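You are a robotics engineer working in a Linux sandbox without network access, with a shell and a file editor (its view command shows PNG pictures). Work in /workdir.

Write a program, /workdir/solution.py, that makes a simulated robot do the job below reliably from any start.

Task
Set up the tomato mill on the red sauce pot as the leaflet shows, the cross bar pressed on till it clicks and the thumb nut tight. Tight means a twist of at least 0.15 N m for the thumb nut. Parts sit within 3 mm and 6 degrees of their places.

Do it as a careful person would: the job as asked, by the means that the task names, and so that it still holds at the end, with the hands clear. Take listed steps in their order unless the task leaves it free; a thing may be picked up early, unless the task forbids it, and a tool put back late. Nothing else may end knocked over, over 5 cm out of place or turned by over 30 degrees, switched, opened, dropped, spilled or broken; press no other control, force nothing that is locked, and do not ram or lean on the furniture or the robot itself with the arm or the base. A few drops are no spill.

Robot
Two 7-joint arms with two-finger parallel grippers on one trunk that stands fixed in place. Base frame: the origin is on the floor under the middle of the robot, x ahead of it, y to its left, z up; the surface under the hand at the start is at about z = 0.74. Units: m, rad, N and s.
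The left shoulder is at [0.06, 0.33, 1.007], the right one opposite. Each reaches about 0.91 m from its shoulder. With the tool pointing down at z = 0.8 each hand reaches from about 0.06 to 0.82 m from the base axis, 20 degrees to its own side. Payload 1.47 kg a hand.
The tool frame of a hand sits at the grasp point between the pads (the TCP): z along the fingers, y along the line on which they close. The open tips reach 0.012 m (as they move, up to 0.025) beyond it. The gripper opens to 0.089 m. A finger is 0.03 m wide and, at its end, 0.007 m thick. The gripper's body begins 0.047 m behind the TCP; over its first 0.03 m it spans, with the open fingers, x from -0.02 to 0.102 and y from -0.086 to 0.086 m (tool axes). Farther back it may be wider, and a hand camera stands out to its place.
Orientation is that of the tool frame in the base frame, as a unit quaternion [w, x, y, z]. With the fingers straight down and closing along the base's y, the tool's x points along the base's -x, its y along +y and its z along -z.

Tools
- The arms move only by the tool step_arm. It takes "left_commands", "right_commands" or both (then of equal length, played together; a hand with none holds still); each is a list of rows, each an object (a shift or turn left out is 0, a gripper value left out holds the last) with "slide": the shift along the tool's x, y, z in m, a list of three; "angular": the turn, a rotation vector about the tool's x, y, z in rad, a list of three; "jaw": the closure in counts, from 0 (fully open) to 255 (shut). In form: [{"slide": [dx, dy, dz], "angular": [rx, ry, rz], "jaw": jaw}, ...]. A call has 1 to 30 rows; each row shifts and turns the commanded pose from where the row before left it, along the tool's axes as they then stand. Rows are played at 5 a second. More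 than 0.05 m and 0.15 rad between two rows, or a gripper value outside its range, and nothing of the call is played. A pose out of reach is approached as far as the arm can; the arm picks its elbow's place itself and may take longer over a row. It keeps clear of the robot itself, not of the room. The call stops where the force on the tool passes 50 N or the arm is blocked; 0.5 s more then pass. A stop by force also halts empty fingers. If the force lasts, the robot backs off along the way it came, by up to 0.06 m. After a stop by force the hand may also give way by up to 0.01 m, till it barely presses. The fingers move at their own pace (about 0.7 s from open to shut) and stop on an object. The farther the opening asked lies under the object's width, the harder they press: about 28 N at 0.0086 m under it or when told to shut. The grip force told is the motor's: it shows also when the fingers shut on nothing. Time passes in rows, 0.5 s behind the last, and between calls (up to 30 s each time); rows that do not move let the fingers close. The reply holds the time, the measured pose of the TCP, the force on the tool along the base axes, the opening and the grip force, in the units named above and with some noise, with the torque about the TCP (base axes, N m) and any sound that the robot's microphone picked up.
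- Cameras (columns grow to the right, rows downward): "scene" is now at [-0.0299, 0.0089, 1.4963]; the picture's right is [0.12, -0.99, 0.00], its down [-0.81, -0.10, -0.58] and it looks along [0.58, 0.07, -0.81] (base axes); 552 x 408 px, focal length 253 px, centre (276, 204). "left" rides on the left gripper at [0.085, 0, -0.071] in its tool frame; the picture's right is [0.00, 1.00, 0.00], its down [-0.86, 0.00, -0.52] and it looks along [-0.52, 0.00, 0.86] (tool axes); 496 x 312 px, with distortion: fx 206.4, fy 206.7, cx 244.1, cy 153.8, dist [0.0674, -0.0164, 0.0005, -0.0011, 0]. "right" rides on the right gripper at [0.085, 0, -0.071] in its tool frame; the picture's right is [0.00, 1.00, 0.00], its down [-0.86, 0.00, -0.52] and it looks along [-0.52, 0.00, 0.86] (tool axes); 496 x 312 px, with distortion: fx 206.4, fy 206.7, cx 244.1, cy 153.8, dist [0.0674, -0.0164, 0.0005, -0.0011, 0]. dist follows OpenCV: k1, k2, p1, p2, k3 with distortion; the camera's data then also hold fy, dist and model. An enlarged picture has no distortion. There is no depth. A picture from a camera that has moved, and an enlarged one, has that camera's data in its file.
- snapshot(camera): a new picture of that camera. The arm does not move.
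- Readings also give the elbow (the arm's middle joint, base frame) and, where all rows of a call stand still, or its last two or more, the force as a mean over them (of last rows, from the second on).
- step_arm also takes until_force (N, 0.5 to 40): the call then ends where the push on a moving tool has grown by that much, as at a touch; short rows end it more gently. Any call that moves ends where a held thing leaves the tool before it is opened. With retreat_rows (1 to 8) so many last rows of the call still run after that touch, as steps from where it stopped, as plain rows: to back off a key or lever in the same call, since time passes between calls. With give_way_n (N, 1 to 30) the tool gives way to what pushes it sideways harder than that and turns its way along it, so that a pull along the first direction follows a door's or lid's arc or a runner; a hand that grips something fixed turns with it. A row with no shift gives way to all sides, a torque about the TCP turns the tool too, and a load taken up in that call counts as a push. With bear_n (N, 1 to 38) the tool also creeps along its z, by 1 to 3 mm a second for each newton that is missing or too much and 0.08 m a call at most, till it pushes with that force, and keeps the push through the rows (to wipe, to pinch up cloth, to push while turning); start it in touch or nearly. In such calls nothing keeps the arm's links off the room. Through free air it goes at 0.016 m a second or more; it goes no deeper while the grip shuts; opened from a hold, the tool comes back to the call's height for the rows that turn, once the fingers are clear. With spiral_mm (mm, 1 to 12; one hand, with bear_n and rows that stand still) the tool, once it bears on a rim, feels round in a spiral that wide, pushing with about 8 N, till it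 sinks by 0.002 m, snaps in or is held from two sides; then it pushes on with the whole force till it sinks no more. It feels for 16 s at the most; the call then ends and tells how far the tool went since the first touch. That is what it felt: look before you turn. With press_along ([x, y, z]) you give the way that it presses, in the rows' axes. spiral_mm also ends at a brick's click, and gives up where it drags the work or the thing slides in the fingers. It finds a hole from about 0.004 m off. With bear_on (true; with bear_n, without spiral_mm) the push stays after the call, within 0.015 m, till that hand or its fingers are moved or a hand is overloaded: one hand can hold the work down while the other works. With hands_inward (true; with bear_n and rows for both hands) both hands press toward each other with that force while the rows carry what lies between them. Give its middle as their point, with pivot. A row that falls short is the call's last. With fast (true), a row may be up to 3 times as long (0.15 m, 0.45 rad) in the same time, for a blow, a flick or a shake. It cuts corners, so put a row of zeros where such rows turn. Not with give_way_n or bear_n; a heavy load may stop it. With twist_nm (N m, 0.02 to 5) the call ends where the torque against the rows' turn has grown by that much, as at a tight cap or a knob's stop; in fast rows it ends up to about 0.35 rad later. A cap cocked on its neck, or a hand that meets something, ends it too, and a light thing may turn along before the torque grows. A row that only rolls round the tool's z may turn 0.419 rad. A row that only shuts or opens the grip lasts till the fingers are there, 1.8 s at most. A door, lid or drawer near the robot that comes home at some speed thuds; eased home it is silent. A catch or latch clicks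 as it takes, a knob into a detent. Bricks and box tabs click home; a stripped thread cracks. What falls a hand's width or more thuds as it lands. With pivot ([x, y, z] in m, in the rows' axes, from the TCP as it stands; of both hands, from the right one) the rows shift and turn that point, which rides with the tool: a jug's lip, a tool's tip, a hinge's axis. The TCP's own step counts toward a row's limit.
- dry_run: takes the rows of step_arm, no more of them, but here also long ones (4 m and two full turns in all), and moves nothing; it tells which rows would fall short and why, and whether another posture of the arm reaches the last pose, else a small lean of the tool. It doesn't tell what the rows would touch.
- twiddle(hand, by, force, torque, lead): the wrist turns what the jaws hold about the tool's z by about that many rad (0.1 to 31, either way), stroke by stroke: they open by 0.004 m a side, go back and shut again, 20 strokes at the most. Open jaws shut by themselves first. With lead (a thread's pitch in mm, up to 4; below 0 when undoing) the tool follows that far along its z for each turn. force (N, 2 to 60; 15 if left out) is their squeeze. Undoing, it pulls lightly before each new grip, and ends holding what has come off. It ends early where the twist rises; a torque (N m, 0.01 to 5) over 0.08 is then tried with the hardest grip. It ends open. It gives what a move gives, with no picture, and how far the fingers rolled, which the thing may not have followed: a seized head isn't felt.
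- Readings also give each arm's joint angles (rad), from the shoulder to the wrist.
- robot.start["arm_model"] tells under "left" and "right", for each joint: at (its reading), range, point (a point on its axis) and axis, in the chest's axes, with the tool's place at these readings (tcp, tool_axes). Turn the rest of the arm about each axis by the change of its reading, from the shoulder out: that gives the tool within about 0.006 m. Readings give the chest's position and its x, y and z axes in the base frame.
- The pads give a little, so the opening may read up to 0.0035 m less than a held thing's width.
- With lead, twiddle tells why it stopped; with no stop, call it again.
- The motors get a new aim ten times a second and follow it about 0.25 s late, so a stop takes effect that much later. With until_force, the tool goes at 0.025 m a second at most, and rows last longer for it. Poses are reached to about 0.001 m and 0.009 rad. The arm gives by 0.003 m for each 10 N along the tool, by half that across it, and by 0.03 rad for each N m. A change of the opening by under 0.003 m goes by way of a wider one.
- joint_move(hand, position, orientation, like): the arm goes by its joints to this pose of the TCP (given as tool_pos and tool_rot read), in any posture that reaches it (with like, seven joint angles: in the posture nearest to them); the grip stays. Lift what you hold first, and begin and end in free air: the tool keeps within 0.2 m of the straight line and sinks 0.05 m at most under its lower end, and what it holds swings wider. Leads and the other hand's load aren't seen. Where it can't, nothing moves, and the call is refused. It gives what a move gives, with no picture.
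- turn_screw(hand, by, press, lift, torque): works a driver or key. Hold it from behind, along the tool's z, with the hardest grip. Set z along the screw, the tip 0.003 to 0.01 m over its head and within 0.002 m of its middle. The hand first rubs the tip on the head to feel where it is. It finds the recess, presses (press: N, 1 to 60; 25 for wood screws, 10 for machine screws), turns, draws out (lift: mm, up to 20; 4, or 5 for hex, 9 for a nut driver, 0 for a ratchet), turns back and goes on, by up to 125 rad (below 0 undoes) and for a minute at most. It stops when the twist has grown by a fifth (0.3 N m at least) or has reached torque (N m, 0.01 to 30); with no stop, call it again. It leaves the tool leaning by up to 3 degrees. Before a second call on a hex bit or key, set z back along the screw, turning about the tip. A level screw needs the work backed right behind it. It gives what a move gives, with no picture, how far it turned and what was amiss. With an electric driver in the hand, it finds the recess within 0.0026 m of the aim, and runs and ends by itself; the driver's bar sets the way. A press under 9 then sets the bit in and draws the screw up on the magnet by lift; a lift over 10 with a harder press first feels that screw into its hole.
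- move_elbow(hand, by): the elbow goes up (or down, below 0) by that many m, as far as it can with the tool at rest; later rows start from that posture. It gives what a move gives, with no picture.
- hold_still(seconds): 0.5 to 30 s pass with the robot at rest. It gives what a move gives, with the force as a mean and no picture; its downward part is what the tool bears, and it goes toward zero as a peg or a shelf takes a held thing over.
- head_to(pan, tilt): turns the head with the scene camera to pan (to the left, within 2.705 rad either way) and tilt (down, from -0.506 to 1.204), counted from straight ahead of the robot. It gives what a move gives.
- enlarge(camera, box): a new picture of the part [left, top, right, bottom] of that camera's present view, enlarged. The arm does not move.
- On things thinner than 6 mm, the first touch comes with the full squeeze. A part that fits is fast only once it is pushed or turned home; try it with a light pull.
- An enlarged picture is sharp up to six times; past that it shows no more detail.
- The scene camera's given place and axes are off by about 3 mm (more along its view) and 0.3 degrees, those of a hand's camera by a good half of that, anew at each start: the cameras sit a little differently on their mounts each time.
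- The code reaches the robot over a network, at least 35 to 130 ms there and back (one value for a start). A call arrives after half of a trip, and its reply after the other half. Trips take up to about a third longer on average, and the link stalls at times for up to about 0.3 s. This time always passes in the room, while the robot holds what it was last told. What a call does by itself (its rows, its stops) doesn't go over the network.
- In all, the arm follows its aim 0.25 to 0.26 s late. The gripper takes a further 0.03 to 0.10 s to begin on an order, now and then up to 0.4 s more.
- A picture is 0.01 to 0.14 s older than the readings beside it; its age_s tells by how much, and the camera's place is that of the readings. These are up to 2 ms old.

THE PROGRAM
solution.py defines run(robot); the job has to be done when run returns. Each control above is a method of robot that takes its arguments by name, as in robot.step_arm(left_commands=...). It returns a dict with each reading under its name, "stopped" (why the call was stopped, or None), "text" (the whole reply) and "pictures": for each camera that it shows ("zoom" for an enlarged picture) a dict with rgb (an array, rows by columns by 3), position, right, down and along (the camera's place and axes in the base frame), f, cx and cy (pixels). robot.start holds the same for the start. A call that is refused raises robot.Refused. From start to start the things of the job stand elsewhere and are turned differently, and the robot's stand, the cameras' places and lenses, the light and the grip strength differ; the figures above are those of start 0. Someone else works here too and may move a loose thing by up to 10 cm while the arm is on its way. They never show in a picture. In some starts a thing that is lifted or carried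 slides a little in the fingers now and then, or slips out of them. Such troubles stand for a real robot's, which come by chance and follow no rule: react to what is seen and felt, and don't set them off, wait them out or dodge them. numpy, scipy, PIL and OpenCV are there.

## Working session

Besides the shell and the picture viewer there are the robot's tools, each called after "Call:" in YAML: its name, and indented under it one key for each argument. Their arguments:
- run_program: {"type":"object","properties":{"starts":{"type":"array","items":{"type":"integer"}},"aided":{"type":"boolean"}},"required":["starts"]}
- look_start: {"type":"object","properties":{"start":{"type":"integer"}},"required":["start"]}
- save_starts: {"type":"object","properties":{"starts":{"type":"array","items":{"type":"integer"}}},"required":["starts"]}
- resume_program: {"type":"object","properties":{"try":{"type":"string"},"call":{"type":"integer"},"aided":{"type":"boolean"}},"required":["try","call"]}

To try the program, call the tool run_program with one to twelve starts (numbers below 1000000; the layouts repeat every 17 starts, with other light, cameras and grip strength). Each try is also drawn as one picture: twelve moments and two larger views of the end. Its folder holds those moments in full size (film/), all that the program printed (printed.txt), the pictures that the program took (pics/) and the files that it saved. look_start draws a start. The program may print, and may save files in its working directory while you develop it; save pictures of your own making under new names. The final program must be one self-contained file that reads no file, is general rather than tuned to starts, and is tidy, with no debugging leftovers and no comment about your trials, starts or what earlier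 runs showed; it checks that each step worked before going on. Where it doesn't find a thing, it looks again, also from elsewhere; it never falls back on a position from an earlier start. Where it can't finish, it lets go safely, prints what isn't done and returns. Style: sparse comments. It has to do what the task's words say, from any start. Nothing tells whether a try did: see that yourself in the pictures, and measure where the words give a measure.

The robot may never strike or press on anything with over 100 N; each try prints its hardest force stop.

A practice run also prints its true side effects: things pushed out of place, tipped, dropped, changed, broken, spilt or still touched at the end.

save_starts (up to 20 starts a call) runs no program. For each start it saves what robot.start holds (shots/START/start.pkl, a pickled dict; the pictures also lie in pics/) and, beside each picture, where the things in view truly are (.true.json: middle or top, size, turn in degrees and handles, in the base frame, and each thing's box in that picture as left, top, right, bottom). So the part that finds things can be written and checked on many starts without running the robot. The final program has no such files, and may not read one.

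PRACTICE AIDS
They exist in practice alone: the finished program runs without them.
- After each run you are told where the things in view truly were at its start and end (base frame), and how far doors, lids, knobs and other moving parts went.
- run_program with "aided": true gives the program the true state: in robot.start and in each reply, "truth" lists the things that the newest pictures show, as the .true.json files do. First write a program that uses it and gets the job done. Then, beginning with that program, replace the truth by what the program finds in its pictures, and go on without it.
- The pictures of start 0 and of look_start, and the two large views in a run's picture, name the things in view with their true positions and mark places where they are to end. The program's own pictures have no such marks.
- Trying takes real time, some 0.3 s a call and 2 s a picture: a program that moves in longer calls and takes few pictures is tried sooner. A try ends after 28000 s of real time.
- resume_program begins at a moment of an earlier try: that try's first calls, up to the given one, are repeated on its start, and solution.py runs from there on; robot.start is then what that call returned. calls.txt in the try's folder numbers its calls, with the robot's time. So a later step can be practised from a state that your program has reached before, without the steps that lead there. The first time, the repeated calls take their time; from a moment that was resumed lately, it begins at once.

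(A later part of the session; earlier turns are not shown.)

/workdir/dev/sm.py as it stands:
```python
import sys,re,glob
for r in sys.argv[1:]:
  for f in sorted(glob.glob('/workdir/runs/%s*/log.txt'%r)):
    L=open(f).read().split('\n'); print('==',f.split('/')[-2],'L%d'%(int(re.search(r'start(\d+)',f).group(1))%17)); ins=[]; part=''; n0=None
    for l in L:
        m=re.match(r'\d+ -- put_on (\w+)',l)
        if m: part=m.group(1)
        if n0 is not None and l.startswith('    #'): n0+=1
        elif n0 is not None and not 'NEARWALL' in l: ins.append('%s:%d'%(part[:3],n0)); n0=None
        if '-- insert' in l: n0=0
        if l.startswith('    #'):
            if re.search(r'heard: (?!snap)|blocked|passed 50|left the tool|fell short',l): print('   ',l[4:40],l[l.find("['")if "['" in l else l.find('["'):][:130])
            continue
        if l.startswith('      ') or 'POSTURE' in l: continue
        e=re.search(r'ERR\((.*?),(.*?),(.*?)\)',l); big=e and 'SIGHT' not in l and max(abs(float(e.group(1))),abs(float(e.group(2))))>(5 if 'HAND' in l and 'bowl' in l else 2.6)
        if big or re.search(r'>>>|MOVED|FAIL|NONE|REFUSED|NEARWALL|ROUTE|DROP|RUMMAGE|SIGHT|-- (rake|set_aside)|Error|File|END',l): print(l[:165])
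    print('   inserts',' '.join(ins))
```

Call:
run_program:
  starts: [53,49,68,52,55,56,57,59,60,63,67,54]
  aided: true

```text
start 53: the program ran to its end; ended at 1081 s after 466 calls; force stops 0; side effects: none; picture: runs/032_start53/film.png
truly, at the start (base frame, m): sauce pot middle [0.61, 0.08, 0.79], turned 0.0 degrees; mill bowl middle [0.629, 0.387, 0.788], turned -48.0 degrees; sieve disc middle [0.551, -0.104, 0.751], turned 21.0 degrees; mill paddle middle [0.654, -0.38, 0.8], turned -128.0 degrees; coil spring middle [0.781, -0.213, 0.757], turned -88.0 degrees; mill crank middle [0.5, -0.256, 0.765], turned 111.0 degrees; cross bar middle [0.49, -0.361, 0.744], turned 0.0 degrees; thumb nut middle [0.585, -0.257, 0.75], turned 55.0 degrees; drying board middle [0.685, -0.185, 0.754], turned -90.0 degrees
truly, at the end (base frame, m): sauce pot middle [0.579, 0.07, 0.79], turned 0.0 degrees; mill bowl middle [0.527, 0.069, 0.852], turned 89.0 degrees; sieve disc middle [0.581, 0.069, 0.819], turned 47.0 degrees; mill paddle middle [0.567, 0.052, 0.887], turned -25.0 degrees; coil spring middle [0.781, -0.213, 0.757], turned -88.0 degrees; mill crank middle [0.5, -0.256, 0.765], turned 111.0 degrees; cross bar middle [0.49, -0.361, 0.744], turned 0.0 degrees; thumb nut middle [0.585, -0.257, 0.75], turned 55.0 degrees
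('Not done:', 'fit the paddle, fit the s

start 49: the program ran to its end; ended at 535 s after 248 calls; force stops 1, the hardest at 54 N; side effects: none; picture: runs/032_start49/film.png
truly, at the start (base frame, m): sauce pot middle [0.635, 0.008, 0.79], turned 4.0 degrees; mill bowl middle [0.495, 0.297, 0.788], turned -5.0 degrees; sieve disc middle [0.397, -0.293, 0.751], turned 75.0 degrees; mill paddle middle [0.716, -0.175, 0.801], turned 93.0 degrees; coil spring middle [0.665, -0.266, 0.769], turned -134.0 degrees; mill crank middle [0.372, -0.04, 0.765], turned -173.0 degrees; cross bar middle [0.64, -0.426, 0.744], turned -10.0 degrees; thumb nut middle [0.518, -0.525, 0.75], turned 156.0 degrees; drying board middle [0.63, -0.245, 0.754], turned -88.0 degrees
truly, at the end (base frame, m): sauce pot middle [0.635, 0.008, 0.79], turned 4.0 degrees; mill bowl middle [0.632, 0.057, 0.852], turned 1.0 degrees; sieve disc middle [0.397, -0.293, 0.751], turned 75.0 degrees; mill paddle middle [0.716, -0.175, 0.801], turned 93.0 degrees; coil spring middle [0.665, -0.266, 0.769], turned -134.0 degrees; mill crank middle [0.372, -0.04, 0.765], turned -173.0 degrees; cross bar middle [0.64, -0.426, 0.744], turned -10.0 degrees; thumb nut middle [0.518, -0.525, 0.75], turned 156.0 degrees
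('Not done:', 'fit the disc, fit the pad

start 68: the program ran to its end; ended at 1223 s after 597 calls; force stops 0; side effects: none; picture: runs/032_start68/film.png
truly, at the start (base frame, m): sauce pot middle [0.592, 0.063, 0.79], turned -6.0 degrees; mill bowl middle [0.451, 0.38, 0.788], turned 61.0 degrees; sieve disc middle [0.363, -0.13, 0.751], turned 104.0 degrees; mill paddle middle [0.557, -0.391, 0.8], turned 154.0 degrees; coil spring middle [0.693, -0.247, 0.757], turned 87.0 degrees; mill crank middle [0.332, -0.242, 0.765], turned -6.0 degrees; cross bar middle [0.402, -0.346, 0.744], turned 26.0 degrees; thumb nut middle [0.55, -0.226, 0.75], turned 13.0 degrees; drying board middle [0.635, -0.185, 0.754], turned -90.0 degrees
truly, at the end (base frame, m): sauce pot middle [0.592, 0.063, 0.79], turned -6.0 degrees; mill bowl middle [0.54, 0.069, 0.852], turned 84.0 degrees; sieve disc middle [0.592, 0.063, 0.819], turned 164.0 degrees; mill paddle middle [0.591, 0.063, 0.871], turned 42.0 degrees; coil spring middle [0.591, 0.064, 0.871], turned -115.0 degrees; mill crank middle [0.56, 0.092, 0.93], turned 138.0 degrees; cross bar middle [0.592, 0.063, 0.892], turned 84.0 degrees; thumb nut middle [0.591, 0.064, 0.928], turned 131.0 degrees
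('The mill is set up.',)

start 52: the program ran to its end; ended at 1036 s after 426 calls; force stops 0; side effects: none; picture: runs/032_start52/film.png
truly, at the start (base frame, m): sauce pot middle [0.664, 0.075, 0.79], turned -1.0 degrees; mill bowl middle [0.619, 0.381, 0.788], turned -3.0 degrees; sieve disc middle [0.422, -0.063, 0.751], turned 69.0 degrees; mill paddle middle [0.573, -0.414, 0.8], turned -94.0 degrees; coil spring middle [0.758, -0.272, 0.769], turned -109.0 degrees; mill crank middle [0.643, -0.192, 0.765], turned -1.0 degrees; cross bar middle [0.578, -0.361, 0.744], turned -26.0 degrees; thumb nut middle [0.629, -0.101, 0.75], turned -59.0 degrees
truly, at the end (base frame, m): sauce pot middle [0.6, 0.047, 0.79], turned 1.0 degrees; mill bowl middle [0.544, 0.053, 0.852], turned 93.0 degrees; sieve disc middle [0.598, 0.055, 0.819], turned 46.0 degrees; mill paddle middle [0.575, 0.053, 0.89], turned -34.0 degrees; coil spring middle [0.758, -0.272, 0.769], turned -109.0 degrees; mill crank middle [0.643, -0.192, 0.765], turned -1.0 degrees; cross bar middle [0.578, -0.361, 0.744], turned -26.0 degrees; thumb nut middle [0.629, -0.101, 0.75], turned -59.0 degrees
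('Not done:', 'fit the paddle, fit the s

start 55: the program ran to its end; ended at 1112 s after 640 calls; force stops 0; side effects: none; picture: runs/032_start55/film.png
truly, at the start (base frame, m): sauce pot middle [0.579, 0.031, 0.79], turned 1.0 degrees; mill bowl middle [0.474, 0.351, 0.788], turned 25.0 degrees; sieve disc middle [0.442, -0.164, 0.751], turned -44.0 degrees; mill paddle middle [0.582, -0.494, 0.801], turned 22.0 degrees; coil spring middle [0.726, -0.334, 0.757], turned -17.0 degrees; mill crank middle [0.464, -0.32, 0.765], turned 56.0 degrees; cross bar middle [0.527, -0.424, 0.744], turned -14.0 degrees; thumb nut middle [0.36, -0.021, 0.75], turned -124.0 degrees; drying board middle [0.635, -0.235, 0.754], turned -90.0 degrees
truly, at the end (base frame, m): sauce pot middle [0.579, 0.031, 0.79], turned 1.0 degrees; mill bowl middle [0.526, 0.033, 0.852], turned 90.0 degrees; sieve disc middle [0.579, 0.034, 0.819], turned -117.0 degrees; mill paddle middle [0.578, 0.034, 0.871], turned 98.0 degrees; coil spring middle [0.578, 0.034, 0.871], turned 63.0 degrees; mill crank middle [0.535, 0.027, 0.927], turned -172.0 degrees; cross bar middle [0.579, 0.033, 0.892], turned 90.0 degrees; thumb nut middle [0.559, 0.016, 0.832], turned 29.0 degrees
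('Not done:', 'fit the nut, tighten the

start 56: the program ran to its end; ended at 1372 s after 740 calls; force stops 0; side effects: mill crank was dropped, not set down; mill disc was dropped, not set down; picture: runs/032_start56/film.png
truly, at the start (base frame, m): sauce pot middle [0.63, 0.08, 0.79], turned -7.0 degrees; mill bowl middle [0.503, 0.406, 0.788], turned 28.0 degrees; sieve disc middle [0.421, -0.124, 0.751], turned 177.0 degrees; mill paddle middle [0.598, -0.361, 0.801], turned -143.0 degrees; coil spring middle [0.603, -0.064, 0.757], turned -97.0 degrees; mill crank middle [0.565, -0.135, 0.765], turned 155.0 degrees; cross bar middle [0.568, -0.406, 0.744], turned -33.0 degrees; thumb nut middle [0.465, -0.229, 0.75], turned -76.0 degrees; drying board middle [0.685, -0.185, 0.754], turned -90.0 degrees
truly, at the end (base frame, m): sauce pot middle [0.58, 0.069, 0.79], turned -8.0 degrees; mill bowl middle [0.529, 0.075, 0.852], turned 81.0 degrees; sieve disc middle [0.581, 0.067, 0.819], turned -72.0 degrees; mill paddle middle [0.58, 0.068, 0.872], turned -136.0 degrees; coil spring middle [0.58, 0.068, 0.871], turned -137.0 degrees; mill crank middle [0.547, 0.095, 0.93], turned 141.0 degrees; cross bar middle [0.58, 0.067, 0.892], turned -99.0 degrees; thumb nut middle [0.579, 0.069, 0.928], turned 142.0 degrees
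('The mill is set up.',)

start 57: the program ran to its end; ended at 860 s after 441 calls; force stops 0; side effects: none; picture: runs/032_start57/film.png
truly, at the start (base frame, m): sauce pot middle [0.554, -0.029, 0.79], turned -1.0 degrees; mill bowl middle [0.503, 0.296, 0.788], turned -123.0 degrees; sieve disc middle [0.489, -0.217, 0.751], turned -33.0 degrees; mill paddle middle [0.625, -0.427, 0.8], turned -166.0 degrees; coil spring middle [0.676, -0.145, 0.757], turned 6.0 degrees; mill crank middle [0.476, -0.414, 0.765], turned -113.0 degrees; cross bar middle [0.537, -0.542, 0.744], turned 179.0 degrees; thumb nut middle [0.286, -0.394, 0.75], turned 163.0 degrees; tomato mill leaflet middle [0.839, 0.022, 0.873], turned -93.0 degrees; drying board middle [0.649, -0.289, 0.754], turned -96.0 degrees
truly, at the end (base frame, m): sauce pot middle [0.554, -0.029, 0.79], turned -1.0 degrees; mill bowl middle [0.503, -0.029, 0.852], turned 89.0 degrees; sieve disc middle [0.556, -0.03, 0.819], turned 4.0 degrees; mill paddle middle [0.555, -0.029, 0.871], turned 134.0 degrees; coil spring middle [0.554, -0.03, 0.871], turned -44.0 degrees; mill crank middle [0.523, -0.003, 0.93], turned 140.0 degrees; cross bar middle [0.555, -0.03, 0.892], turned -91.0 degrees; thumb nut middle [0.554, -0.029, 0.928], turned 5.0 degrees
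('The mill is set up.',)

start 59: the program ran to its end; ended at 306 s after 153 calls; force stops 0; side effects: none; picture: runs/032_start59/film.png
truly, at the start (base frame, m): sauce pot middle [0.56, 0.08, 0.79], turned 0.0 degrees; mill bowl middle [0.568, 0.362, 0.788], turned 107.0 degrees; sieve disc middle [0.321, -0.035, 0.751], turned 87.0 degrees; mill paddle middle [0.714, -0.102, 0.8], turned -87.0 degrees; coil spring middle [0.585, -0.319, 0.748], turned 6.0 degrees; mill crank middle [0.376, -0.43, 0.765], turned 156.0 degrees; cross bar middle [0.527, -0.352, 0.744], turned 1.0 degrees; thumb nut middle [0.331, -0.206, 0.75], turned -146.0 degrees; drying board middle [0.619, -0.193, 0.754], turned -95.0 degrees
truly, at the end (base frame, m): sauce pot middle [0.56, 0.08, 0.79], turned 0.0 degrees; mill bowl middle [0.507, 0.077, 0.852], turned 91.0 degrees; sieve disc middle [0.564, 0.076, 0.829], turned 72.0 degrees; mill paddle middle [0.714, -0.102, 0.8], turned -87.0 degrees; coil spring middle [0.585, -0.319, 0.748], turned 6.0 degrees; mill crank middle [0.376, -0.43, 0.765], turned 156.0 degrees; cross bar middle [0.527, -0.352, 0.744], turned 1.0 degrees; thumb nut middle [0.331, -0.206, 0.75], turned -146.0 degrees
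('Not done:', 'fit the disc, fit the pad

start 60: the program ran to its end; ended at 899 s after 444 calls; force stops 0; side effects: none; picture: runs/032_start60/film.png
truly, at the start (base frame, m): sauce pot middle [0.686, -0.107, 0.79], turned -5.0 degrees; mill bowl middle [0.691, 0.161, 0.788], turned -84.0 degrees; sieve disc middle [0.564, -0.305, 0.751], turned -16.0 degrees; mill paddle middle [0.724, -0.577, 0.8], turned 94.0 degrees; coil spring middle [0.546, -0.56, 0.757], turned -168.0 degrees; mill crank middle [0.61, -0.458, 0.765], turned -108.0 degrees; cross bar middle [0.579, -0.619, 0.744], turned -9.0 degrees; thumb nut middle [0.724, -0.241, 0.75], turned -67.0 degrees
truly, at the end (base frame, m): sauce pot middle [0.686, -0.108, 0.79], turned -5.0 degrees; mill bowl middle [0.634, -0.103, 0.852], turned 84.0 degrees; sieve disc middle [0.688, -0.108, 0.819], turned 45.0 degrees; mill paddle middle [0.687, -0.108, 0.872], turned 41.0 degrees; coil spring middle [0.686, -0.108, 0.871], turned 147.0 degrees; mill crank middle [0.655, -0.079, 0.93], turned 137.0 degrees; cross bar middle [0.686, -0.108, 0.892], turned 84.0 degrees; thumb nut middle [0.685, -0.107, 0.928], turned 75.0 degrees
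('The mill is set up.',)

start 63: the program ran to its end; ended at 1142 s after 552 calls; force stops 0; side effects: none; picture: runs/032_start63/film.png
truly, at the start (base frame, m): sauce pot middle [0.725, 0.113, 0.79], turned 180.0 degrees; mill bowl middle [0.557, 0.397, 0.788], turned -67.0 degrees; sieve disc middle [0.475, -0.065, 0.751], turned -133.0 degrees; mill paddle middle [0.814, -0.062, 0.801], turned -151.0 degrees; coil spring middle [0.698, -0.289, 0.748], turned -1.0 degrees; mill crank middle [0.505, -0.22, 0.765], turned 0.0 degrees; cross bar middle [0.646, -0.32, 0.744], turned -4.0 degrees; thumb nut middle [0.574, -0.38, 0.75], turned -8.0 degrees
truly, at the end (base frame, m): sauce pot middle [0.577, 0.079, 0.79], turned 178.0 degrees; mill bowl middle [0.524, 0.081, 0.852], turned 87.0 degrees; sieve disc middle [0.577, 0.078, 0.819], turned -140.0 degrees; mill paddle middle [0.576, 0.079, 0.872], turned 131.0 degrees; coil spring middle [0.576, 0.078, 0.871], turned 139.0 degrees; mill crank middle [0.545, 0.107, 0.93], turned 138.0 degrees; cross bar middle [0.577, 0.078, 0.892], turned 87.0 degrees; thumb nut middle [0.575, 0.079, 0.928], turned 151.0 degrees
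('The mill is set up.',)

start 67: the program ran to its end; ended at 991 s after 716 calls; force stops 0; side effects: none; picture: runs/032_start67/film.png
truly, at the start (base frame, m): sauce pot middle [0.533, 0.078, 0.79], turned -4.0 degrees; mill bowl middle [0.533, 0.378, 0.788], turned -72.0 degrees; sieve disc middle [0.438, -0.149, 0.751], turned 51.0 degrees; mill paddle middle [0.714, -0.351, 0.801], turned -6.0 degrees; coil spring middle [0.495, -0.42, 0.765], turned 32.0 degrees; mill crank middle [0.411, -0.292, 0.765], turned -136.0 degrees; cross bar middle [0.436, -0.408, 0.744], turned -14.0 degrees; thumb nut middle [0.639, -0.481, 0.75], turned 21.0 degrees; drying board middle [0.654, -0.25, 0.754], turned -101.0 degrees; tomato mill leaflet middle [0.861, 0.076, 0.873], turned -90.0 degrees
truly, at the end (base frame, m): sauce pot middle [0.533, 0.078, 0.79], turned -4.0 degrees; mill bowl middle [0.477, 0.081, 0.852], turned 86.0 degrees; sieve disc middle [0.53, 0.078, 0.819], turned 39.0 degrees; mill paddle middle [0.53, 0.078, 0.871], turned 56.0 degrees; coil spring middle [0.531, 0.079, 0.871], turned 123.0 degrees; mill crank middle [0.411, -0.292, 0.765], turned -136.0 degrees; cross bar middle [0.315, 0.228, 0.744], turned 135.0 degrees; thumb nut middle [0.639, -0.481, 0.75], turned 21.0 degrees
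('Not done:', 'fit the bar, fit the cran

start 54: the program ran to its end; ended at 820 s after 460 calls; force stops 0; side effects: none; picture: runs/032_start54/film.png
truly, at the start (base frame, m): sauce pot middle [0.616, 0.065, 0.79], turned -3.0 degrees; mill bowl middle [0.673, 0.363, 0.788], turned -55.0 degrees; sieve disc middle [0.528, -0.174, 0.751], turned 13.0 degrees; mill paddle middle [0.648, -0.401, 0.8], turned -93.0 degrees; mill crank middle [0.424, -0.035, 0.765], turned 85.0 degrees; cross bar middle [0.632, -0.466, 0.744], turned -16.0 degrees; thumb nut middle [0.782, -0.338, 0.75], turned -44.0 degrees; drying board middle [0.678, -0.233, 0.754], turned -88.0 degrees
truly, at the end (base frame, m): sauce pot middle [0.595, 0.055, 0.79], turned -3.0 degrees; mill bowl middle [0.543, 0.059, 0.852], turned 87.0 degrees; sieve disc middle [0.596, 0.058, 0.819], turned 49.0 degrees; mill paddle middle [0.596, 0.057, 0.871], turned -33.0 degrees; mill crank middle [0.62, 0.093, 0.927], turned 57.0 degrees; cross bar middle [0.595, 0.056, 0.892], turned 87.0 degrees; thumb nut middle [0.698, -0.538, 0.746], turned -72.0 degrees
('Not done:', 'fit the nut, tighten the
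```

```bash
cd /workdir; grep -h LAYOUT runs/032_start53/log.txt; python3 dev/sm.py 032_start53 032_start52 032_start49 032_start59 | grep -v -E 'NONE' | cut -c1-170
```

```text
LAYOUT 3 ['paddle-mill', 'crank-table'] /workdir/runs/032_start53 1 1
== 032_start53 L2
202 >>> setback: the hand did not get hold of the disc
211 MATCH#14 disc FAIL [0.1  0.19] (527.5,-77.9,740.0) y8.9 l0.0 ERR(64.5,9.1,0.0) dy0.0 tilt0 cpu0 
211 >>> the disc is not where it was expected: looking further
215 SIGHT#15 disc ['(468.2,-89.4,740.0) y0.5 l0.0ERR(5.2,-2.4,-0.0) dy0.0 tilt0'] cpu2
308 DROP paddle mill [-24. -48.  20.]
314 >>> setback: the paddle was let fall
332 SIGHT#29 paddle ['(496.6,-351.6,794.5) y164.3 l113.0ERR(-75.5,-349.6,-62.2) dy-168.7 tilt35'] cpu10
353 MATCH#30 paddle FAIL [0.25 0.15] (497.1,-363.6,797.9) y164.8 l116.0 ERR(-74.5,-362.9,-58.7) dy-168.2 tilt35 cpu3 
353 >>> the paddle is not where it was expected: looking further
367 RUMMAGE#31 paddle 3762 [0.29 0.34 0.2 ] (626.9,76.9,809.8) y-110.9 l107.9 ERR(5.9,42.5,-47.8) dy-83.9 tilt35 cpu107
404 MATCH#32 paddle FAIL [0.31 0.17] (589.2,107.6,742.7) y-43.7 l13.2 ERR(12.7,44.9,-59.0) dy-16.7 tilt35 cpu3 
404 >>> the paddle is not where it was expected: looking further
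411 SIGHT#33 paddle ['(452.9,-365.8,795.4) y97.7 l115.1ERR(-120.1,-364.8,-58.9) dy124.7 tilt35', '(561.5,-367.8,796.6) y162.1 l115.2ERR(-10.4,-366.7,-58.8) dy-170.9 
437 MATCH#34 paddle FAIL [0.19 0.1 ] (436.6,-363.8,795.5) y91.4 l114.1 ERR(-133.9,-362.1,-59.0) dy118.4 tilt35 cpu3 
437 >>> the paddle is not where it was expected: looking further
447 MATCH#35 paddle FAIL [0.23 0.11] (539.7,-367.7,797.4) y161.0 l115.1 ERR(-31.8,-366.6,-58.1) dy-172.0 tilt35 cpu3 
447 >>> the paddle is not where it was expected: looking further
457 MATCH#36 paddle FAIL [0.23 0.15] (497.4,-367.4,798.0) y162.8 l114.9 ERR(-73.5,-366.1,-57.5) dy-170.2 tilt35 cpu3 
457 >>> the paddle is not where it was expected: looking further
463 SIGHT#37 paddle ['(468.5,-356.2,794.2) y-100.6 l115.1ERR(-93.5,-355.1,-59.6) dy-73.6 tilt35', '(512.4,-353.3,800.4) y-161.0 l116.6ERR(-48.6,-352.9,-57.4) dy-134.
480 MATCH#38 paddle FAIL [0.36 0.2 ] (484.9,-353.1,794.0) y-100.8 l113.5 ERR(-81.2,-351.1,-60.4) dy-73.8 tilt35 cpu3 
480 >>> the paddle is not where it was expected: looking further
490 MATCH#39 paddle FAIL [0.27 0.09] (520.7,-345.2,799.7) y-157.0 l118.5 ERR(-42.1,-345.7,-58.0) dy-130.0 tilt35 cpu3 
490 >>> the paddle is not where it was expected: looking further
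495 SIGHT#40 paddle [] cpu7
507 SIGHT#41 paddle [] cpu8
507 >>> setback: the paddle is nowhere to be seen
519 SIGHT#42 paddle ['(496.4,-351.3,794.6) y164.0 l113.1ERR(-75.7,-349.4,-61.1) dy-169.0 tilt35'] cpu13
544 MATCH#43 paddle FAIL [0.25 0.16] (498.0,-362.7,802.7) y164.3 l117.0 ERR(-73.8,-362.5,-52.7) dy-168.7 tilt35 cpu3 
544 >>> the paddle is not where it was expected: looking further
558 RUMMAGE#44 paddle 3762 [0.28 0.32 0.27] (625.0,78.8,811.0) y-106.7 l111.2 ERR(3.9,39.9,-45.7) dy-79.7 tilt35 cpu106
594 MATCH#45 paddle FAIL [0.29 0.17] (578.6,81.9,759.6) y47.7 l12.9 ERR(24.4,33.1,-45.4) dy74.7 tilt35 cpu3 
594 >>> the paddle is not where it was expected: looking further
602 SIGHT#46 paddle ['(476.3,-365.9,795.1) y99.0 l114.9ERR(-97.0,-364.8,-59.3) dy126.0 tilt35', '(462.0,-367.9,797.0) y169.4 l115.6ERR(-117.4,-368.3,-58.4) dy-163.6 
626 MATCH#47 paddle FAIL [0.2  0.12] (490.9,-364.3,796.2) y90.5 l115.6 ERR(-77.2,-363.2,-58.0) dy117.5 tilt35 cpu3 
626 >>> the paddle is not where it was expected: looking further
636 MATCH#48 paddle FAIL [0.21 0.12] (437.9,-368.4,798.0) y159.5 l115.5 ERR(-133.2,-367.4,-57.4) dy-173.5 tilt35 cpu3 
636 >>> the paddle is not where it was expected: looking further
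646 MATCH#49 paddle FAIL [0.23 0.16] (497.4,-367.5,797.8) y162.4 l114.9 ERR(-73.5,-366.2,-57.7) dy-170.6 tilt35 cpu3 
646 >>> the paddle is not where it was expected: looking further
652 SIGHT#50 paddle ['(506.2,-357.0,803.8) y-165.8 l120.3ERR(-49.2,-359.5,-56.4) dy-138.8 tilt35', '(478.2,-354.2,802.1) y-158.0 l118.5ERR(-84.4,-354.7,-55.5) dy-131
669 MATCH#51 paddle FAIL [0.11 0.25] (504.1,-337.9,808.3) y-155.1 l123.4 ERR(-60.3,-340.9,-57.4) dy-128.1 tilt35 cpu3 
669 >>> the paddle is not where it was expected: looking further
677 MATCH#52 paddle FAIL [0.21 0.34] (478.2,-343.5,806.3) y-153.5 l117.7 ERR(-88.9,-343.3,-51.4) dy-126.5 tilt35 cpu3 
677 >>> the paddle is not where it was expected: looking further
684 SIGHT#53 paddle [] cpu6
694 SIGHT#54 paddle [] cpu8
694 >>> setback: the paddle is nowhere to be seen
707 SIGHT#55 paddle ['(496.4,-351.5,794.5) y164.1 l113.0ERR(-75.7,-349.5,-61.2) dy-168.9 tilt35', '(499.5,-352.5,795.9) y-37.2 l117.7ERR(-56.0,-353.6,-59.5) dy-10.2 
728 MATCH#56 paddle FAIL [0.24 0.16] (497.7,-363.3,802.7) y163.2 l116.1 ERR(-74.3,-362.6,-52.6) dy-169.8 tilt35 cpu3 
728 >>> the paddle is not where it was expected: looking further
739 MATCH#57 paddle FAIL [0.12 0.19] (513.0,-358.5,806.2) y-23.3 l115.0 ERR(-50.9,-357.2,-44.7) dy3.7 tilt35 cpu3 
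739 >>> the paddle is not where it was expected: looking further
752 RUMMAGE#58 paddle 3762 [0.33 0.38 0.22] (627.0,76.7,810.0) y-108.6 l107.8 ERR(5.8,41.8,-46.8) dy-81.6 tilt35 cpu101
788 MATCH#59 paddle FAIL [0.27 0.28] (603.9,111.6,750.8) y-29.8 l14.5 ERR(29.4,45.6,-50.2) dy-2.8 tilt35 cpu4 
788 >>> the paddle is not where it was expected: looking further
796 SIGHT#60 paddle ['(460.6,-366.8,793.2) y103.3 l112.8ERR(-117.8,-365.7,-61.5) dy130.3 tilt35', '(489.2,-368.1,798.6) y177.5 l116.1ERR(-77.5,-367.2,-57.9) dy-155.5
820 MATCH#61 paddle FAIL [0.12 0.14] (476.4,-363.7,811.7) y96.2 l114.2 ERR(-96.6,-362.3,-42.8) dy123.2 tilt35 cpu3 
820 >>> the paddle is not where it was expected: looking further
829 MATCH#62 paddle FAIL [0.11 0.22] (498.2,-347.7,797.7) y-173.6 l116.1 ERR(-73.8,-347.0,-59.0) dy-146.6 tilt35 cpu3 
829 >>> the paddle is not where it was expected: looking further
838 MATCH#63 paddle FAIL [0.24 0.14] (500.8,-367.0,798.1) y162.8 l113.9 ERR(-71.3,-365.4,-57.5) dy-170.2 tilt35 cpu3 
838 >>> the paddle is not where it was expected: looking further
843 SIGHT#64 paddle ['(477.3,-354.3,802.5) y-158.4 l118.8ERR(-84.6,-355.0,-55.2) dy-131.4 tilt35', '(512.0,-356.2,793.2) y-100.1 l114.1ERR(-47.0,-355.0,-60.0) dy-73.
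859 MATCH#65 paddle FAIL [0.19 0.26] (473.5,-351.1,800.2) y-159.1 l116.6 ERR(-88.8,-350.7,-57.7) dy-132.1 tilt35 cpu3 
859 >>> the paddle is not where it was expected: looking further
871 MATCH#66 paddle FAIL [0.24 0.07] (499.3,-345.2,793.8) y-91.8 l113.2 ERR(-63.6,-343.2,-58.7) dy-64.8 tilt35 cpu3 
871 >>> the paddle is not where it was expected: looking further
876 SIGHT#67 paddle [] cpu5
884 SIGHT#68 paddle [] cpu6
884 >>> setback: the paddle is nowhere to be seen
896 SIGHT#69 paddle ['(489.2,-353.7,791.3) y90.9 l111.0ERR(-78.6,-350.7,-63.5) dy117.9 tilt35'] cpu9
916 MATCH#70 paddle FAIL [0.23 0.1 ] (481.8,-370.4,796.5) y85.2 l111.7 ERR(-84.8,-367.7,-58.3) dy112.2 tilt35 cpu3 
916 >>> the paddle is not where it was expected: looking further
930 RUMMAGE#71 paddle 3762 [0.28 0.28 0.28] (627.1,77.0,809.8) y-114.7 l107.6 ERR(8.5,48.5,-47.1) dy-87.7 tilt35 cpu97
966 MATCH#72 paddle FAIL [0.24 0.27] (590.7,71.9,750.8) y143.9 l13.7 ERR(31.5,30.6,-50.0) dy170.9 tilt35 cpu4 
966 >>> the paddle is not where it was expected: looking further
974 SIGHT#73 paddle ['(460.5,-365.7,795.3) y96.4 l115.1ERR(-112.2,-363.7,-59.0) dy121.4 tilt35', '(484.3,-367.7,797.0) y161.5 l115.6ERR(-86.8,-365.7,-58.4) dy-173.5 
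1001 MATCH#74 paddle FAIL [0.22 0.14] (477.6,-362.0,806.4) y87.1 l114.8 ERR(-88.6,-359.6,-47.9) dy112.1 tilt35 cpu3 
1001 >>> the paddle is not where it was expected: looking further
1011 MATCH#75 paddle FAIL [0.19 0.17] (493.7,-365.4,802.1) y156.7 l117.1 ERR(-75.5,-364.1,-53.0) dy-178.3 tilt35 cpu3 
1011 >>> the paddle is not where it was expected: looking further
1020 MATCH#76 paddle FAIL [0.14 0.13] (532.1,-367.1,796.9) y90.1 l115.4 ERR(-44.7,-365.8,-57.2) dy115.1 tilt35 cpu3 
1020 >>> the paddle is not where it was expected: looking further
1026 SIGHT#77 paddle ['(478.7,-355.8,793.8) y-97.1 l114.7ERR(-83.7,-353.5,-59.6) dy-72.1 tilt35', '(511.7,-352.4,799.2) y-163.7 l115.3ERR(-48.8,-350.5,-58.7) dy-138.
1042 MATCH#78 paddle FAIL [0.37 0.16] (477.2,-352.4,795.6) y-97.7 l113.1 ERR(-88.4,-349.2,-58.3) dy-72.7 tilt35 cpu3 
1042 >>> the paddle is not where it was expected: looking further
1054 MATCH#79 paddle FAIL [0.23 0.06] (499.8,-335.5,815.3) y-159.2 l117.2 ERR(-63.3,-334.3,-42.4) dy-134.2 tilt35 cpu3 
1054 >>> the paddle is not where it was expected: looking further
1060 SIGHT#80 paddle [] cpu6
1069 SIGHT#81 paddle [] cpu7
1069 >>> setback: the paddle is nowhere to be seen
1079 >>> Not done: fit the paddle, fit the spring, fit the bar, fit the crank, fit the nut, tighten the nut, centre the mill
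1081 END cpu 888 rss 282 
   inserts bow:14 dis:11
== 032_start52 L1
261 DROP paddle mill [-59.  11.  20.]
267 >>> setback: the paddle was let fall
283 SIGHT#25 paddle ['(504.4,-329.8,793.4) y73.3 l113.2ERR(-57.8,-326.0,-64.2) dy109.3 tilt34'] cpu11
310 MATCH#26 paddle FAIL [0.09 0.14] (516.9,-336.1,804.1) y56.9 l114.3 ERR(-35.0,-337.0,-53.2) dy92.9 tilt34 cpu4 
310 >>> the paddle is not where it was expected: looking further
323 RUMMAGE#27 paddle 3765 [0.21 0.42 0.24] (617.7,63.2,832.0) y-57.8 l135.8 ERR(11.7,-16.8,-56.4) dy-21.8 tilt34 cpu109
362 MATCH#28 paddle FAIL [0.24 0.21] (633.1,79.2,830.0) y-57.6 l137.8 ERR(24.7,-2.4,-59.2) dy-21.6 tilt35 cpu4 
362 >>> the paddle is not where it was expected: looking further
372 SIGHT#29 paddle ['(542.5,-336.9,794.6) y-118.7 l115.6ERR(-10.5,-337.9,-61.6) dy-82.7 tilt34', '(577.9,-353.8,794.6) y-118.8 l115.5ERR(25.7,-355.3,-61.5) dy-82.8 
405 MATCH#30 paddle FAIL [0.11 0.15] (557.3,-361.6,806.0) y-99.0 l119.5 ERR(-7.2,-360.2,-55.7) dy-63.0 tilt34 cpu3 
405 >>> the paddle is not where it was expected: looking further
415 MATCH#31 paddle FAIL [0.14 0.13] (600.8,-368.6,795.3) y-114.1 l112.8 ERR(43.9,-366.5,-60.8) dy-78.1 tilt34 cpu3 
415 >>> the paddle is not where it was expected: looking further
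421 SIGHT#32 paddle ['(582.6,-376.9,795.1) y157.9 l112.3ERR(25.1,-374.4,-64.7) dy-166.1 tilt34', '(529.0,-323.2,793.8) y-24.3 l111.0ERR(-71.2,-423.7,-66.0) dy11.7 ti
438 MATCH#33 paddle FAIL [0.21 0.09] (569.0,-357.6,804.0) y153.5 l113.0 ERR(14.8,-356.8,-55.7) dy-170.5 tilt34 cpu3 
438 >>> the paddle is not where it was expected: looking further
448 MATCH#34 paddle FAIL [0.15 0.15] (513.9,-344.0,804.7) y-24.3 l111.3 ERR(-85.3,-444.7,-55.0) dy11.7 tilt34 cpu4 
448 >>> the paddle is not where it was expected: looking further
455 SIGHT#35 paddle [] cpu3
462 SIGHT#36 paddle [] cpu5
462 >>> setback: the paddle is nowhere to be seen
472 SIGHT#37 paddle ['(492.2,-329.0,796.3) y128.4 l114.9ERR(-59.3,-330.5,-62.2) dy164.4 tilt34'] cpu10
494 MATCH#38 paddle FAIL [0.1  0.21] (512.7,-339.5,799.6) y137.9 l119.0 ERR(-50.7,-338.1,-61.3) dy173.9 tilt34 cpu3 
494 >>> the paddle is not where it was expected: looking further
508 RUMMAGE#39 paddle 3765 [0.22 0.27 0.28] (609.3,72.4,828.0) y-62.6 l140.6 ERR(18.8,-12.7,-67.0) dy-26.6 tilt34 cpu112
545 MATCH#40 paddle FAIL [0.3  0.17] (615.3,43.9,753.9) y-16.4 l1.3 ERR(26.3,-22.2,-42.4) dy19.6 tilt43 cpu4 
545 >>> the paddle is not where it was expected: looking further
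553 SIGHT#41 paddle ['(538.3,-342.3,795.1) y61.9 l114.9ERR(-10.2,-347.8,-62.3) dy95.9 tilt33', '(577.7,-354.0,794.5) y-116.8 l115.4ERR(27.9,-359.0,-61.4) dy-82.8 til
580 MATCH#42 paddle FAIL [0.15 0.17] (553.8,-347.1,802.6) y75.1 l117.0 ERR(-4.0,-349.5,-54.7) dy109.1 tilt33 cpu3 
580 >>> the paddle is not where it was expected: looking further
589 MATCH#43 paddle FAIL [0.17 0.09] (585.7,-365.7,794.5) y-114.9 l112.1 ERR(34.8,-368.6,-61.3) dy-80.9 tilt33 cpu3 
589 >>> the paddle is not where it was expected: looking further
595 SIGHT#44 paddle ['(581.3,-376.5,794.7) y157.8 l112.0ERR(26.9,-377.8,-65.1) dy-168.2 tilt33'] cpu10
612 MATCH#45 paddle FAIL [0.18 0.12] (598.4,-372.8,799.7) y153.7 l113.9 ERR(46.4,-376.0,-60.0) dy-172.3 tilt33 cpu3 
612 >>> the paddle is not where it was expected: looking further
618 SIGHT#46 paddle [] cpu8
630 SIGHT#47 paddle ['(547.4,-314.9,797.1) y-19.5 l118.7ERR(-10.3,-318.2,-63.4) dy14.5 tilt33'] cpu7
645 MATCH#48 paddle FAIL [0.14 0.18] (552.2,-317.1,799.4) y-19.7 l118.8 ERR(-4.4,-320.9,-61.3) dy14.3 tilt33 cpu4 
645 >>> the paddle is not where it was expected: looking further
645 >>> setback: the paddle is nowhere to be seen
654 SIGHT#49 paddle ['(503.0,-331.2,795.1) y141.0 l113.6ERR(-56.0,-331.6,-63.6) dy175.0 tilt33'] cpu11
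676 MATCH#50 paddle FAIL [0.17 0.12] (505.9,-340.9,797.7) y132.7 l112.1 ERR(-44.0,-344.2,-61.1) dy166.7 tilt33 cpu4 
676 >>> the paddle is not where it was expected: looking further
689 RUMMAGE#51 paddle 3765 [0.27 0.32 0.27] (614.1,70.6,841.1) y-95.4 l143.5 ERR(12.6,-6.4,-57.5) dy-61.4 tilt33 cpu103
728 MATCH#52 paddle FAIL [0.31 0.22] (616.3,52.0,755.7) y23.0 l13.8 ERR(27.7,3.3,-48.1) dy57.0 tilt33 cpu4 
728 >>> the paddle is not where it was expected: looking further
737 SIGHT#53 paddle ['(543.6,-337.0,794.2) y-117.0 l115.1ERR(-6.7,-341.6,-61.9) dy-83.0 tilt33', '(587.4,-358.2,794.3) y-114.1 l115.2ERR(36.7,-362.7,-61.3) dy-80.1 t
769 MATCH#54 paddle FAIL [0.16 0.11] (551.4,-341.4,804.1) y-109.9 l112.6 ERR(-1.5,-343.7,-51.2) dy-75.9 tilt33 cpu3 
769 >>> the paddle is not where it was expected: looking further
778 MATCH#55 paddle FAIL [0.15 0.14] (606.8,-369.7,801.6) y-99.0 l114.9 ERR(47.2,-370.6,-53.1) dy-65.0 tilt33 cpu3 
778 >>> the paddle is not where it was expected: looking further
784 SIGHT#56 paddle ['(582.2,-377.0,795.0) y157.8 l112.2ERR(28.1,-378.5,-64.8) dy-168.2 tilt33'] cpu10
802 MATCH#57 paddle FAIL [0.2  0.12] (581.2,-365.2,799.1) y154.0 l113.6 ERR(30.3,-368.9,-60.6) dy-172.0 tilt33 cpu3 
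802 >>> the paddle is not where it was expected: looking further
808 SIGHT#58 paddle [] cpu7
819 SIGHT#59 paddle ['(554.5,-318.6,796.4) y11.0 l117.6ERR(-7.7,-320.0,-62.0) dy45.0 tilt33'] cpu7
834 MATCH#60 paddle FAIL [0.11 0.2 ] (552.3,-311.4,800.0) y9.9 l119.1 ERR(-8.5,-313.9,-61.1) dy43.9 tilt33 cpu3 
834 >>> the paddle is not where it was expected: looking further
834 >>> setback: the paddle is nowhere to be seen
842 SIGHT#61 paddle ['(504.3,-329.7,793.4) y73.5 l113.2ERR(-55.1,-329.8,-64.2) dy107.5 tilt33'] cpu9
867 MATCH#62 paddle FAIL [0.16 0.05] (512.1,-340.6,795.6) y52.0 l108.6 ERR(-37.5,-342.7,-62.4) dy86.0 tilt33 cpu3 
867 >>> the paddle is not where it was expected: looking further
880 RUMMAGE#63 paddle 3765 [0.28 0.31 0.3 ] (606.9,72.0,830.8) y-88.4 l136.5 ERR(14.9,-18.7,-58.6) dy-54.4 tilt33 cpu105
918 MATCH#64 paddle FAIL [0.35 0.29] (591.6,47.0,754.5) y-22.0 l13.9 ERR(30.9,-5.0,-55.0) dy12.0 tilt33 cpu3 
918 >>> the paddle is not where it was expected: looking further
927 SIGHT#65 paddle ['(543.5,-337.1,794.6) y-119.0 l115.5ERR(-6.9,-341.8,-61.8) dy-85.0 tilt33', '(589.8,-357.7,799.9) y178.3 l116.0ERR(37.8,-361.9,-61.0) dy-147.7 t
956 MATCH#66 paddle FAIL [0.11 0.15] (556.7,-360.7,806.4) y-98.1 l119.0 ERR(-4.3,-363.2,-54.6) dy-64.1 tilt33 cpu3 
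956 >>> the paddle is not where it was expected: looking further
966 MATCH#67 paddle FAIL [0.17 0.11] (577.4,-358.9,800.4) y169.9 l114.4 ERR(29.9,-364.8,-60.4) dy-156.1 tilt33 cpu3 
966 >>> the paddle is not where it was expected: looking further
972 SIGHT#68 paddle ['(580.8,-376.6,794.9) y157.9 l112.2ERR(26.0,-377.9,-64.8) dy-168.1 tilt33'] cpu8
986 MATCH#69 paddle FAIL [0.19 0.11] (586.9,-367.0,799.5) y153.0 l114.1 ERR(34.5,-370.1,-60.1) dy-173.0 tilt33 cpu3 
986 >>> the paddle is not where it was expected: looking further
993 SIGHT#70 paddle [] cpu6
1003 SIGHT#71 paddle ['(549.6,-316.8,796.7) y-21.0 l118.3ERR(-7.5,-320.1,-63.0) dy13.0 tilt33', '(587.4,-345.5,794.3) y-0.1 l115.4ERR(33.8,-348.7,-61.7) dy33.9 tilt3
1017 MATCH#72 paddle FAIL [0.11 0.17] (538.5,-310.0,796.3) y-32.7 l117.0 ERR(-9.7,-316.8,-61.2) dy1.3 tilt33 cpu3 
1017 >>> the paddle is not where it was expected: looking further
1027 MATCH#73 paddle FAIL [0.11 0.11] (586.0,-338.5,795.0) y-4.3 l116.1 ERR(35.8,-343.6,-60.9) dy29.7 tilt33 cpu3 
1027 >>> the paddle is not where it was expected: looking further
1027 >>> setback: the paddle is nowhere to be seen
1034 >>> Not done: fit the paddle, fit the spring, fit the bar, fit the crank, fit the nut, tighten the nut, centre the mill
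1036 END cpu 894 rss 299 
   inserts bow:13 dis:12
== 032_start49 L15
9 SIGHT#0 bowl [] cpu0
26 SIGHT#1 bowl ['(816.2,709.3,740.0) y-90.4 l0.0ERR(325.7,464.1,0.1) dy-175.4 tilt0'] cpu11
49 MATCH#2 bowl FAIL [0.05 0.12 0.13 0.07] (805.1,725.0,740.0) y-91.3 l0.0 ERR(314.6,479.8,0.1) dy-176.3 tilt0 cpu4 [-0.  0. -0. -0. -0. -0.]
49 >>> the bowl is not where it was expected: looking further
56 SIGHT#3 bowl ['(437.6,741.8,740.0) y-117.3 l0.0ERR(-52.9,496.6,0.1) dy157.7 tilt0', '(354.0,695.0,740.0) y-67.4 l0.0ERR(-136.4,449.8,0.1) dy-152.4 tilt0', '(609.7
85 MATCH#4 bowl FAIL [0.07 0.06 0.07 0.03] (461.2,724.1,740.0) y-117.1 l0.0 ERR(-29.3,478.9,0.1) dy157.9 tilt0 cpu4 [ 0. -0. -0.  0.  0. -0.]
85 >>> the bowl is not where it was expected: looking further
106 MATCH#5 bowl FAIL [0.01 0.05 0.08 0.08] (353.8,718.2,740.0) y-68.8 l0.0 ERR(-136.6,472.9,0.1) dy-153.8 tilt0 cpu4 [-0. -0.  0.  0. -0. -0.]
106 >>> the bowl is not where it was expected: looking further
124 MATCH#6 bowl FAIL [0.06 0.06 0.12 0.04] (613.6,709.8,740.0) y-94.6 l0.0 ERR(123.1,464.6,0.1) dy-179.6 tilt0 cpu4 [ 0. -0. -0.  0.  0.  0.]
124 >>> the bowl is not where it was expected: looking further
130 SIGHT#7 bowl [] cpu8
141 SIGHT#8 bowl ['(492.3,246.7,740.4) y179.2 l0.3ERR(1.6,1.4,0.2) dy94.2 tilt0'] cpu6
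175 MATCH#10 pot FAIL [0.07 0.06] (493.9,844.0,740.0) y-158.6 l0.0 ERR(-141.2,836.1,-0.0) dy17.4 tilt0 cpu2 
175 >>> the pot is not where it was expected: looking further
179 SIGHT#11 pot [] cpu1
187 SIGHT#12 pot ['(636.0,7.8,740.0) y70.6 l0.0ERR(1.0,-0.2,-0.0) dy66.6 tilt0', '(979.4,292.6,740.0) y171.6 l0.0ERR(344.5,284.7,-0.0) dy-12.4 tilt0'] cpu2
273 SIGHT#22 disc [] cpu0
289 RUMMAGE#23 disc 3417 [0.15 0.11 0.25] (641.0,-1.2,784.7) y-176.2 l27.9 ERR(241.2,296.2,17.6) dy0.0 tilt0 cpu78
324 MATCH#24 disc FAIL [0.24 0.31] (639.4,-0.7,782.0) y-171.2 l26.6 ERR(239.3,296.1,16.0) dy0.0 tilt0 cpu1 
324 >>> the disc is not where it was expected: looking further
329 >>> setback: the right arm did not get where it was sent
333 SIGHT#25 disc [] cpu0
349 RUMMAGE#26 disc 3417 [0.08 0.31 0.27] (631.4,3.4,814.2) y-26.8 l0.4 ERR(234.5,296.4,73.8) dy0.0 tilt0 cpu76
383 RUMMAGE#27 disc 729 [0.25 0.84] (636.5,1.9,798.5) y26.3 l150.0 ERR(235.4,298.6,26.9) dy0.0 tilt0 cpu35
383 MATCH#28 disc ok [0.24 0.85] (636.5,1.8,798.6) y27.0 l149.9 ERR(235.5,298.6,26.9) dy0.0 tilt0 cpu1 
383 -- rake disc call 207
383 >>> setback: the disc lies where the hand cannot get at it
420 MATCH#29 disc ok [0.39 0.3 ] (632.3,4.6,786.7) y32.0 l154.4 ERR(231.5,300.4,18.9) dy0.0 tilt0 cpu0 
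420 -- rake disc call 212
420 >>> setback: the disc lies where the hand cannot get at it
432 MATCH#30 disc FAIL [0.13 0.33] (633.5,4.9,781.3) y29.4 l153.2 ERR(232.6,301.0,12.4) dy0.0 tilt0 cpu0 
432 >>> the disc is not where it was expected: looking further
435 SIGHT#31 disc [] cpu0
451 RUMMAGE#32 disc 3417 [0.17 0.23 0.19] (625.5,1.0,805.9) y103.3 l21.8 ERR(232.0,296.1,44.4) dy0.0 tilt0 cpu81
490 RUMMAGE#33 disc 729 [0.48 0.55] (633.0,3.5,797.6) y142.1 l177.3 ERR(236.3,296.9,35.4) dy0.0 tilt0 cpu54
490 MATCH#34 disc ok [0.02 0.5  0.65] (635.3,1.7,797.0) y149.6 l175.7 ERR(238.3,295.5,34.7) dy0.0 tilt0 cpu1 [ 0.2  0.5  1.  -0.1 -1.   0.5]
490 -- rake disc call 241
490 >>> setback: the disc lies where the hand cannot get at it
527 MATCH#35 disc ok [0.38 0.38] (635.6,-1.3,772.5) y151.8 l173.1 ERR(238.3,293.0,10.1) dy0.0 tilt0 cpu0 
527 -- rake disc call 246
527 >>> setback: the disc lies where the hand cannot get at it
532 >>> Not done: fit the disc, fit the paddle, fit the spring, fit the bar, fit the crank, fit the nut, tighten the nut, centre the mill
534 END cpu 477 rss 303 
   inserts bow:13
== 032_start59 L8
82 >>> setback: the bowl slipped out of the hand
    #36 step_arm l t82.3 p[527.8, 393.6, ['stopped in row 2 (left hand): the held thing left the tool; the commanded pose is now the measured one']
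193 DROP disc mill [-37.   4.  20.]
198 >>> setback: the disc was let fall
214 SIGHT#18 disc [] cpu1
231 RUMMAGE#19 disc 3413 [0.68 0.65 0.78] (555.1,79.9,824.6) y-103.8 l68.7 ERR(0.5,-0.3,13.6) dy0.0 tilt69 cpu77
267 MATCH#20 disc ok [0.28 0.55] (558.1,92.9,802.1) y-103.7 l70.2 ERR(3.6,12.8,-9.5) dy0.0 tilt69 cpu0 
267 -- rake disc call 136
267 >>> setback: the disc lies where the hand cannot get at it
277 MATCH#21 disc ok [0.26 0.42] (560.4,88.0,805.5) y-103.3 l69.5 ERR(5.9,7.9,-5.8) dy0.0 tilt69 cpu0 
277 -- rake disc call 141
277 >>> setback: the disc lies where the hand cannot get at it
287 MATCH#22 disc ok [0.27 0.52] (557.5,91.8,802.9) y-103.6 l70.0 ERR(3.0,11.7,-8.5) dy0.0 tilt69 cpu1 
287 -- rake disc call 146
287 >>> setback: the disc lies where the hand cannot get at it
298 MATCH#23 disc ok [0.24 0.52] (557.9,91.2,800.5) y-102.9 l69.8 ERR(3.4,11.2,-10.9) dy0.0 tilt69 cpu1 
298 -- rake disc call 151
298 >>> setback: the disc lies where the hand cannot get at it
303 >>> Not done: fit the disc, fit the paddle, fit the spring, fit the bar, fit the crank, fit the nut, tighten the nut, centre the mill
306 END cpu 174 rss 264 
   inserts bow:14
```

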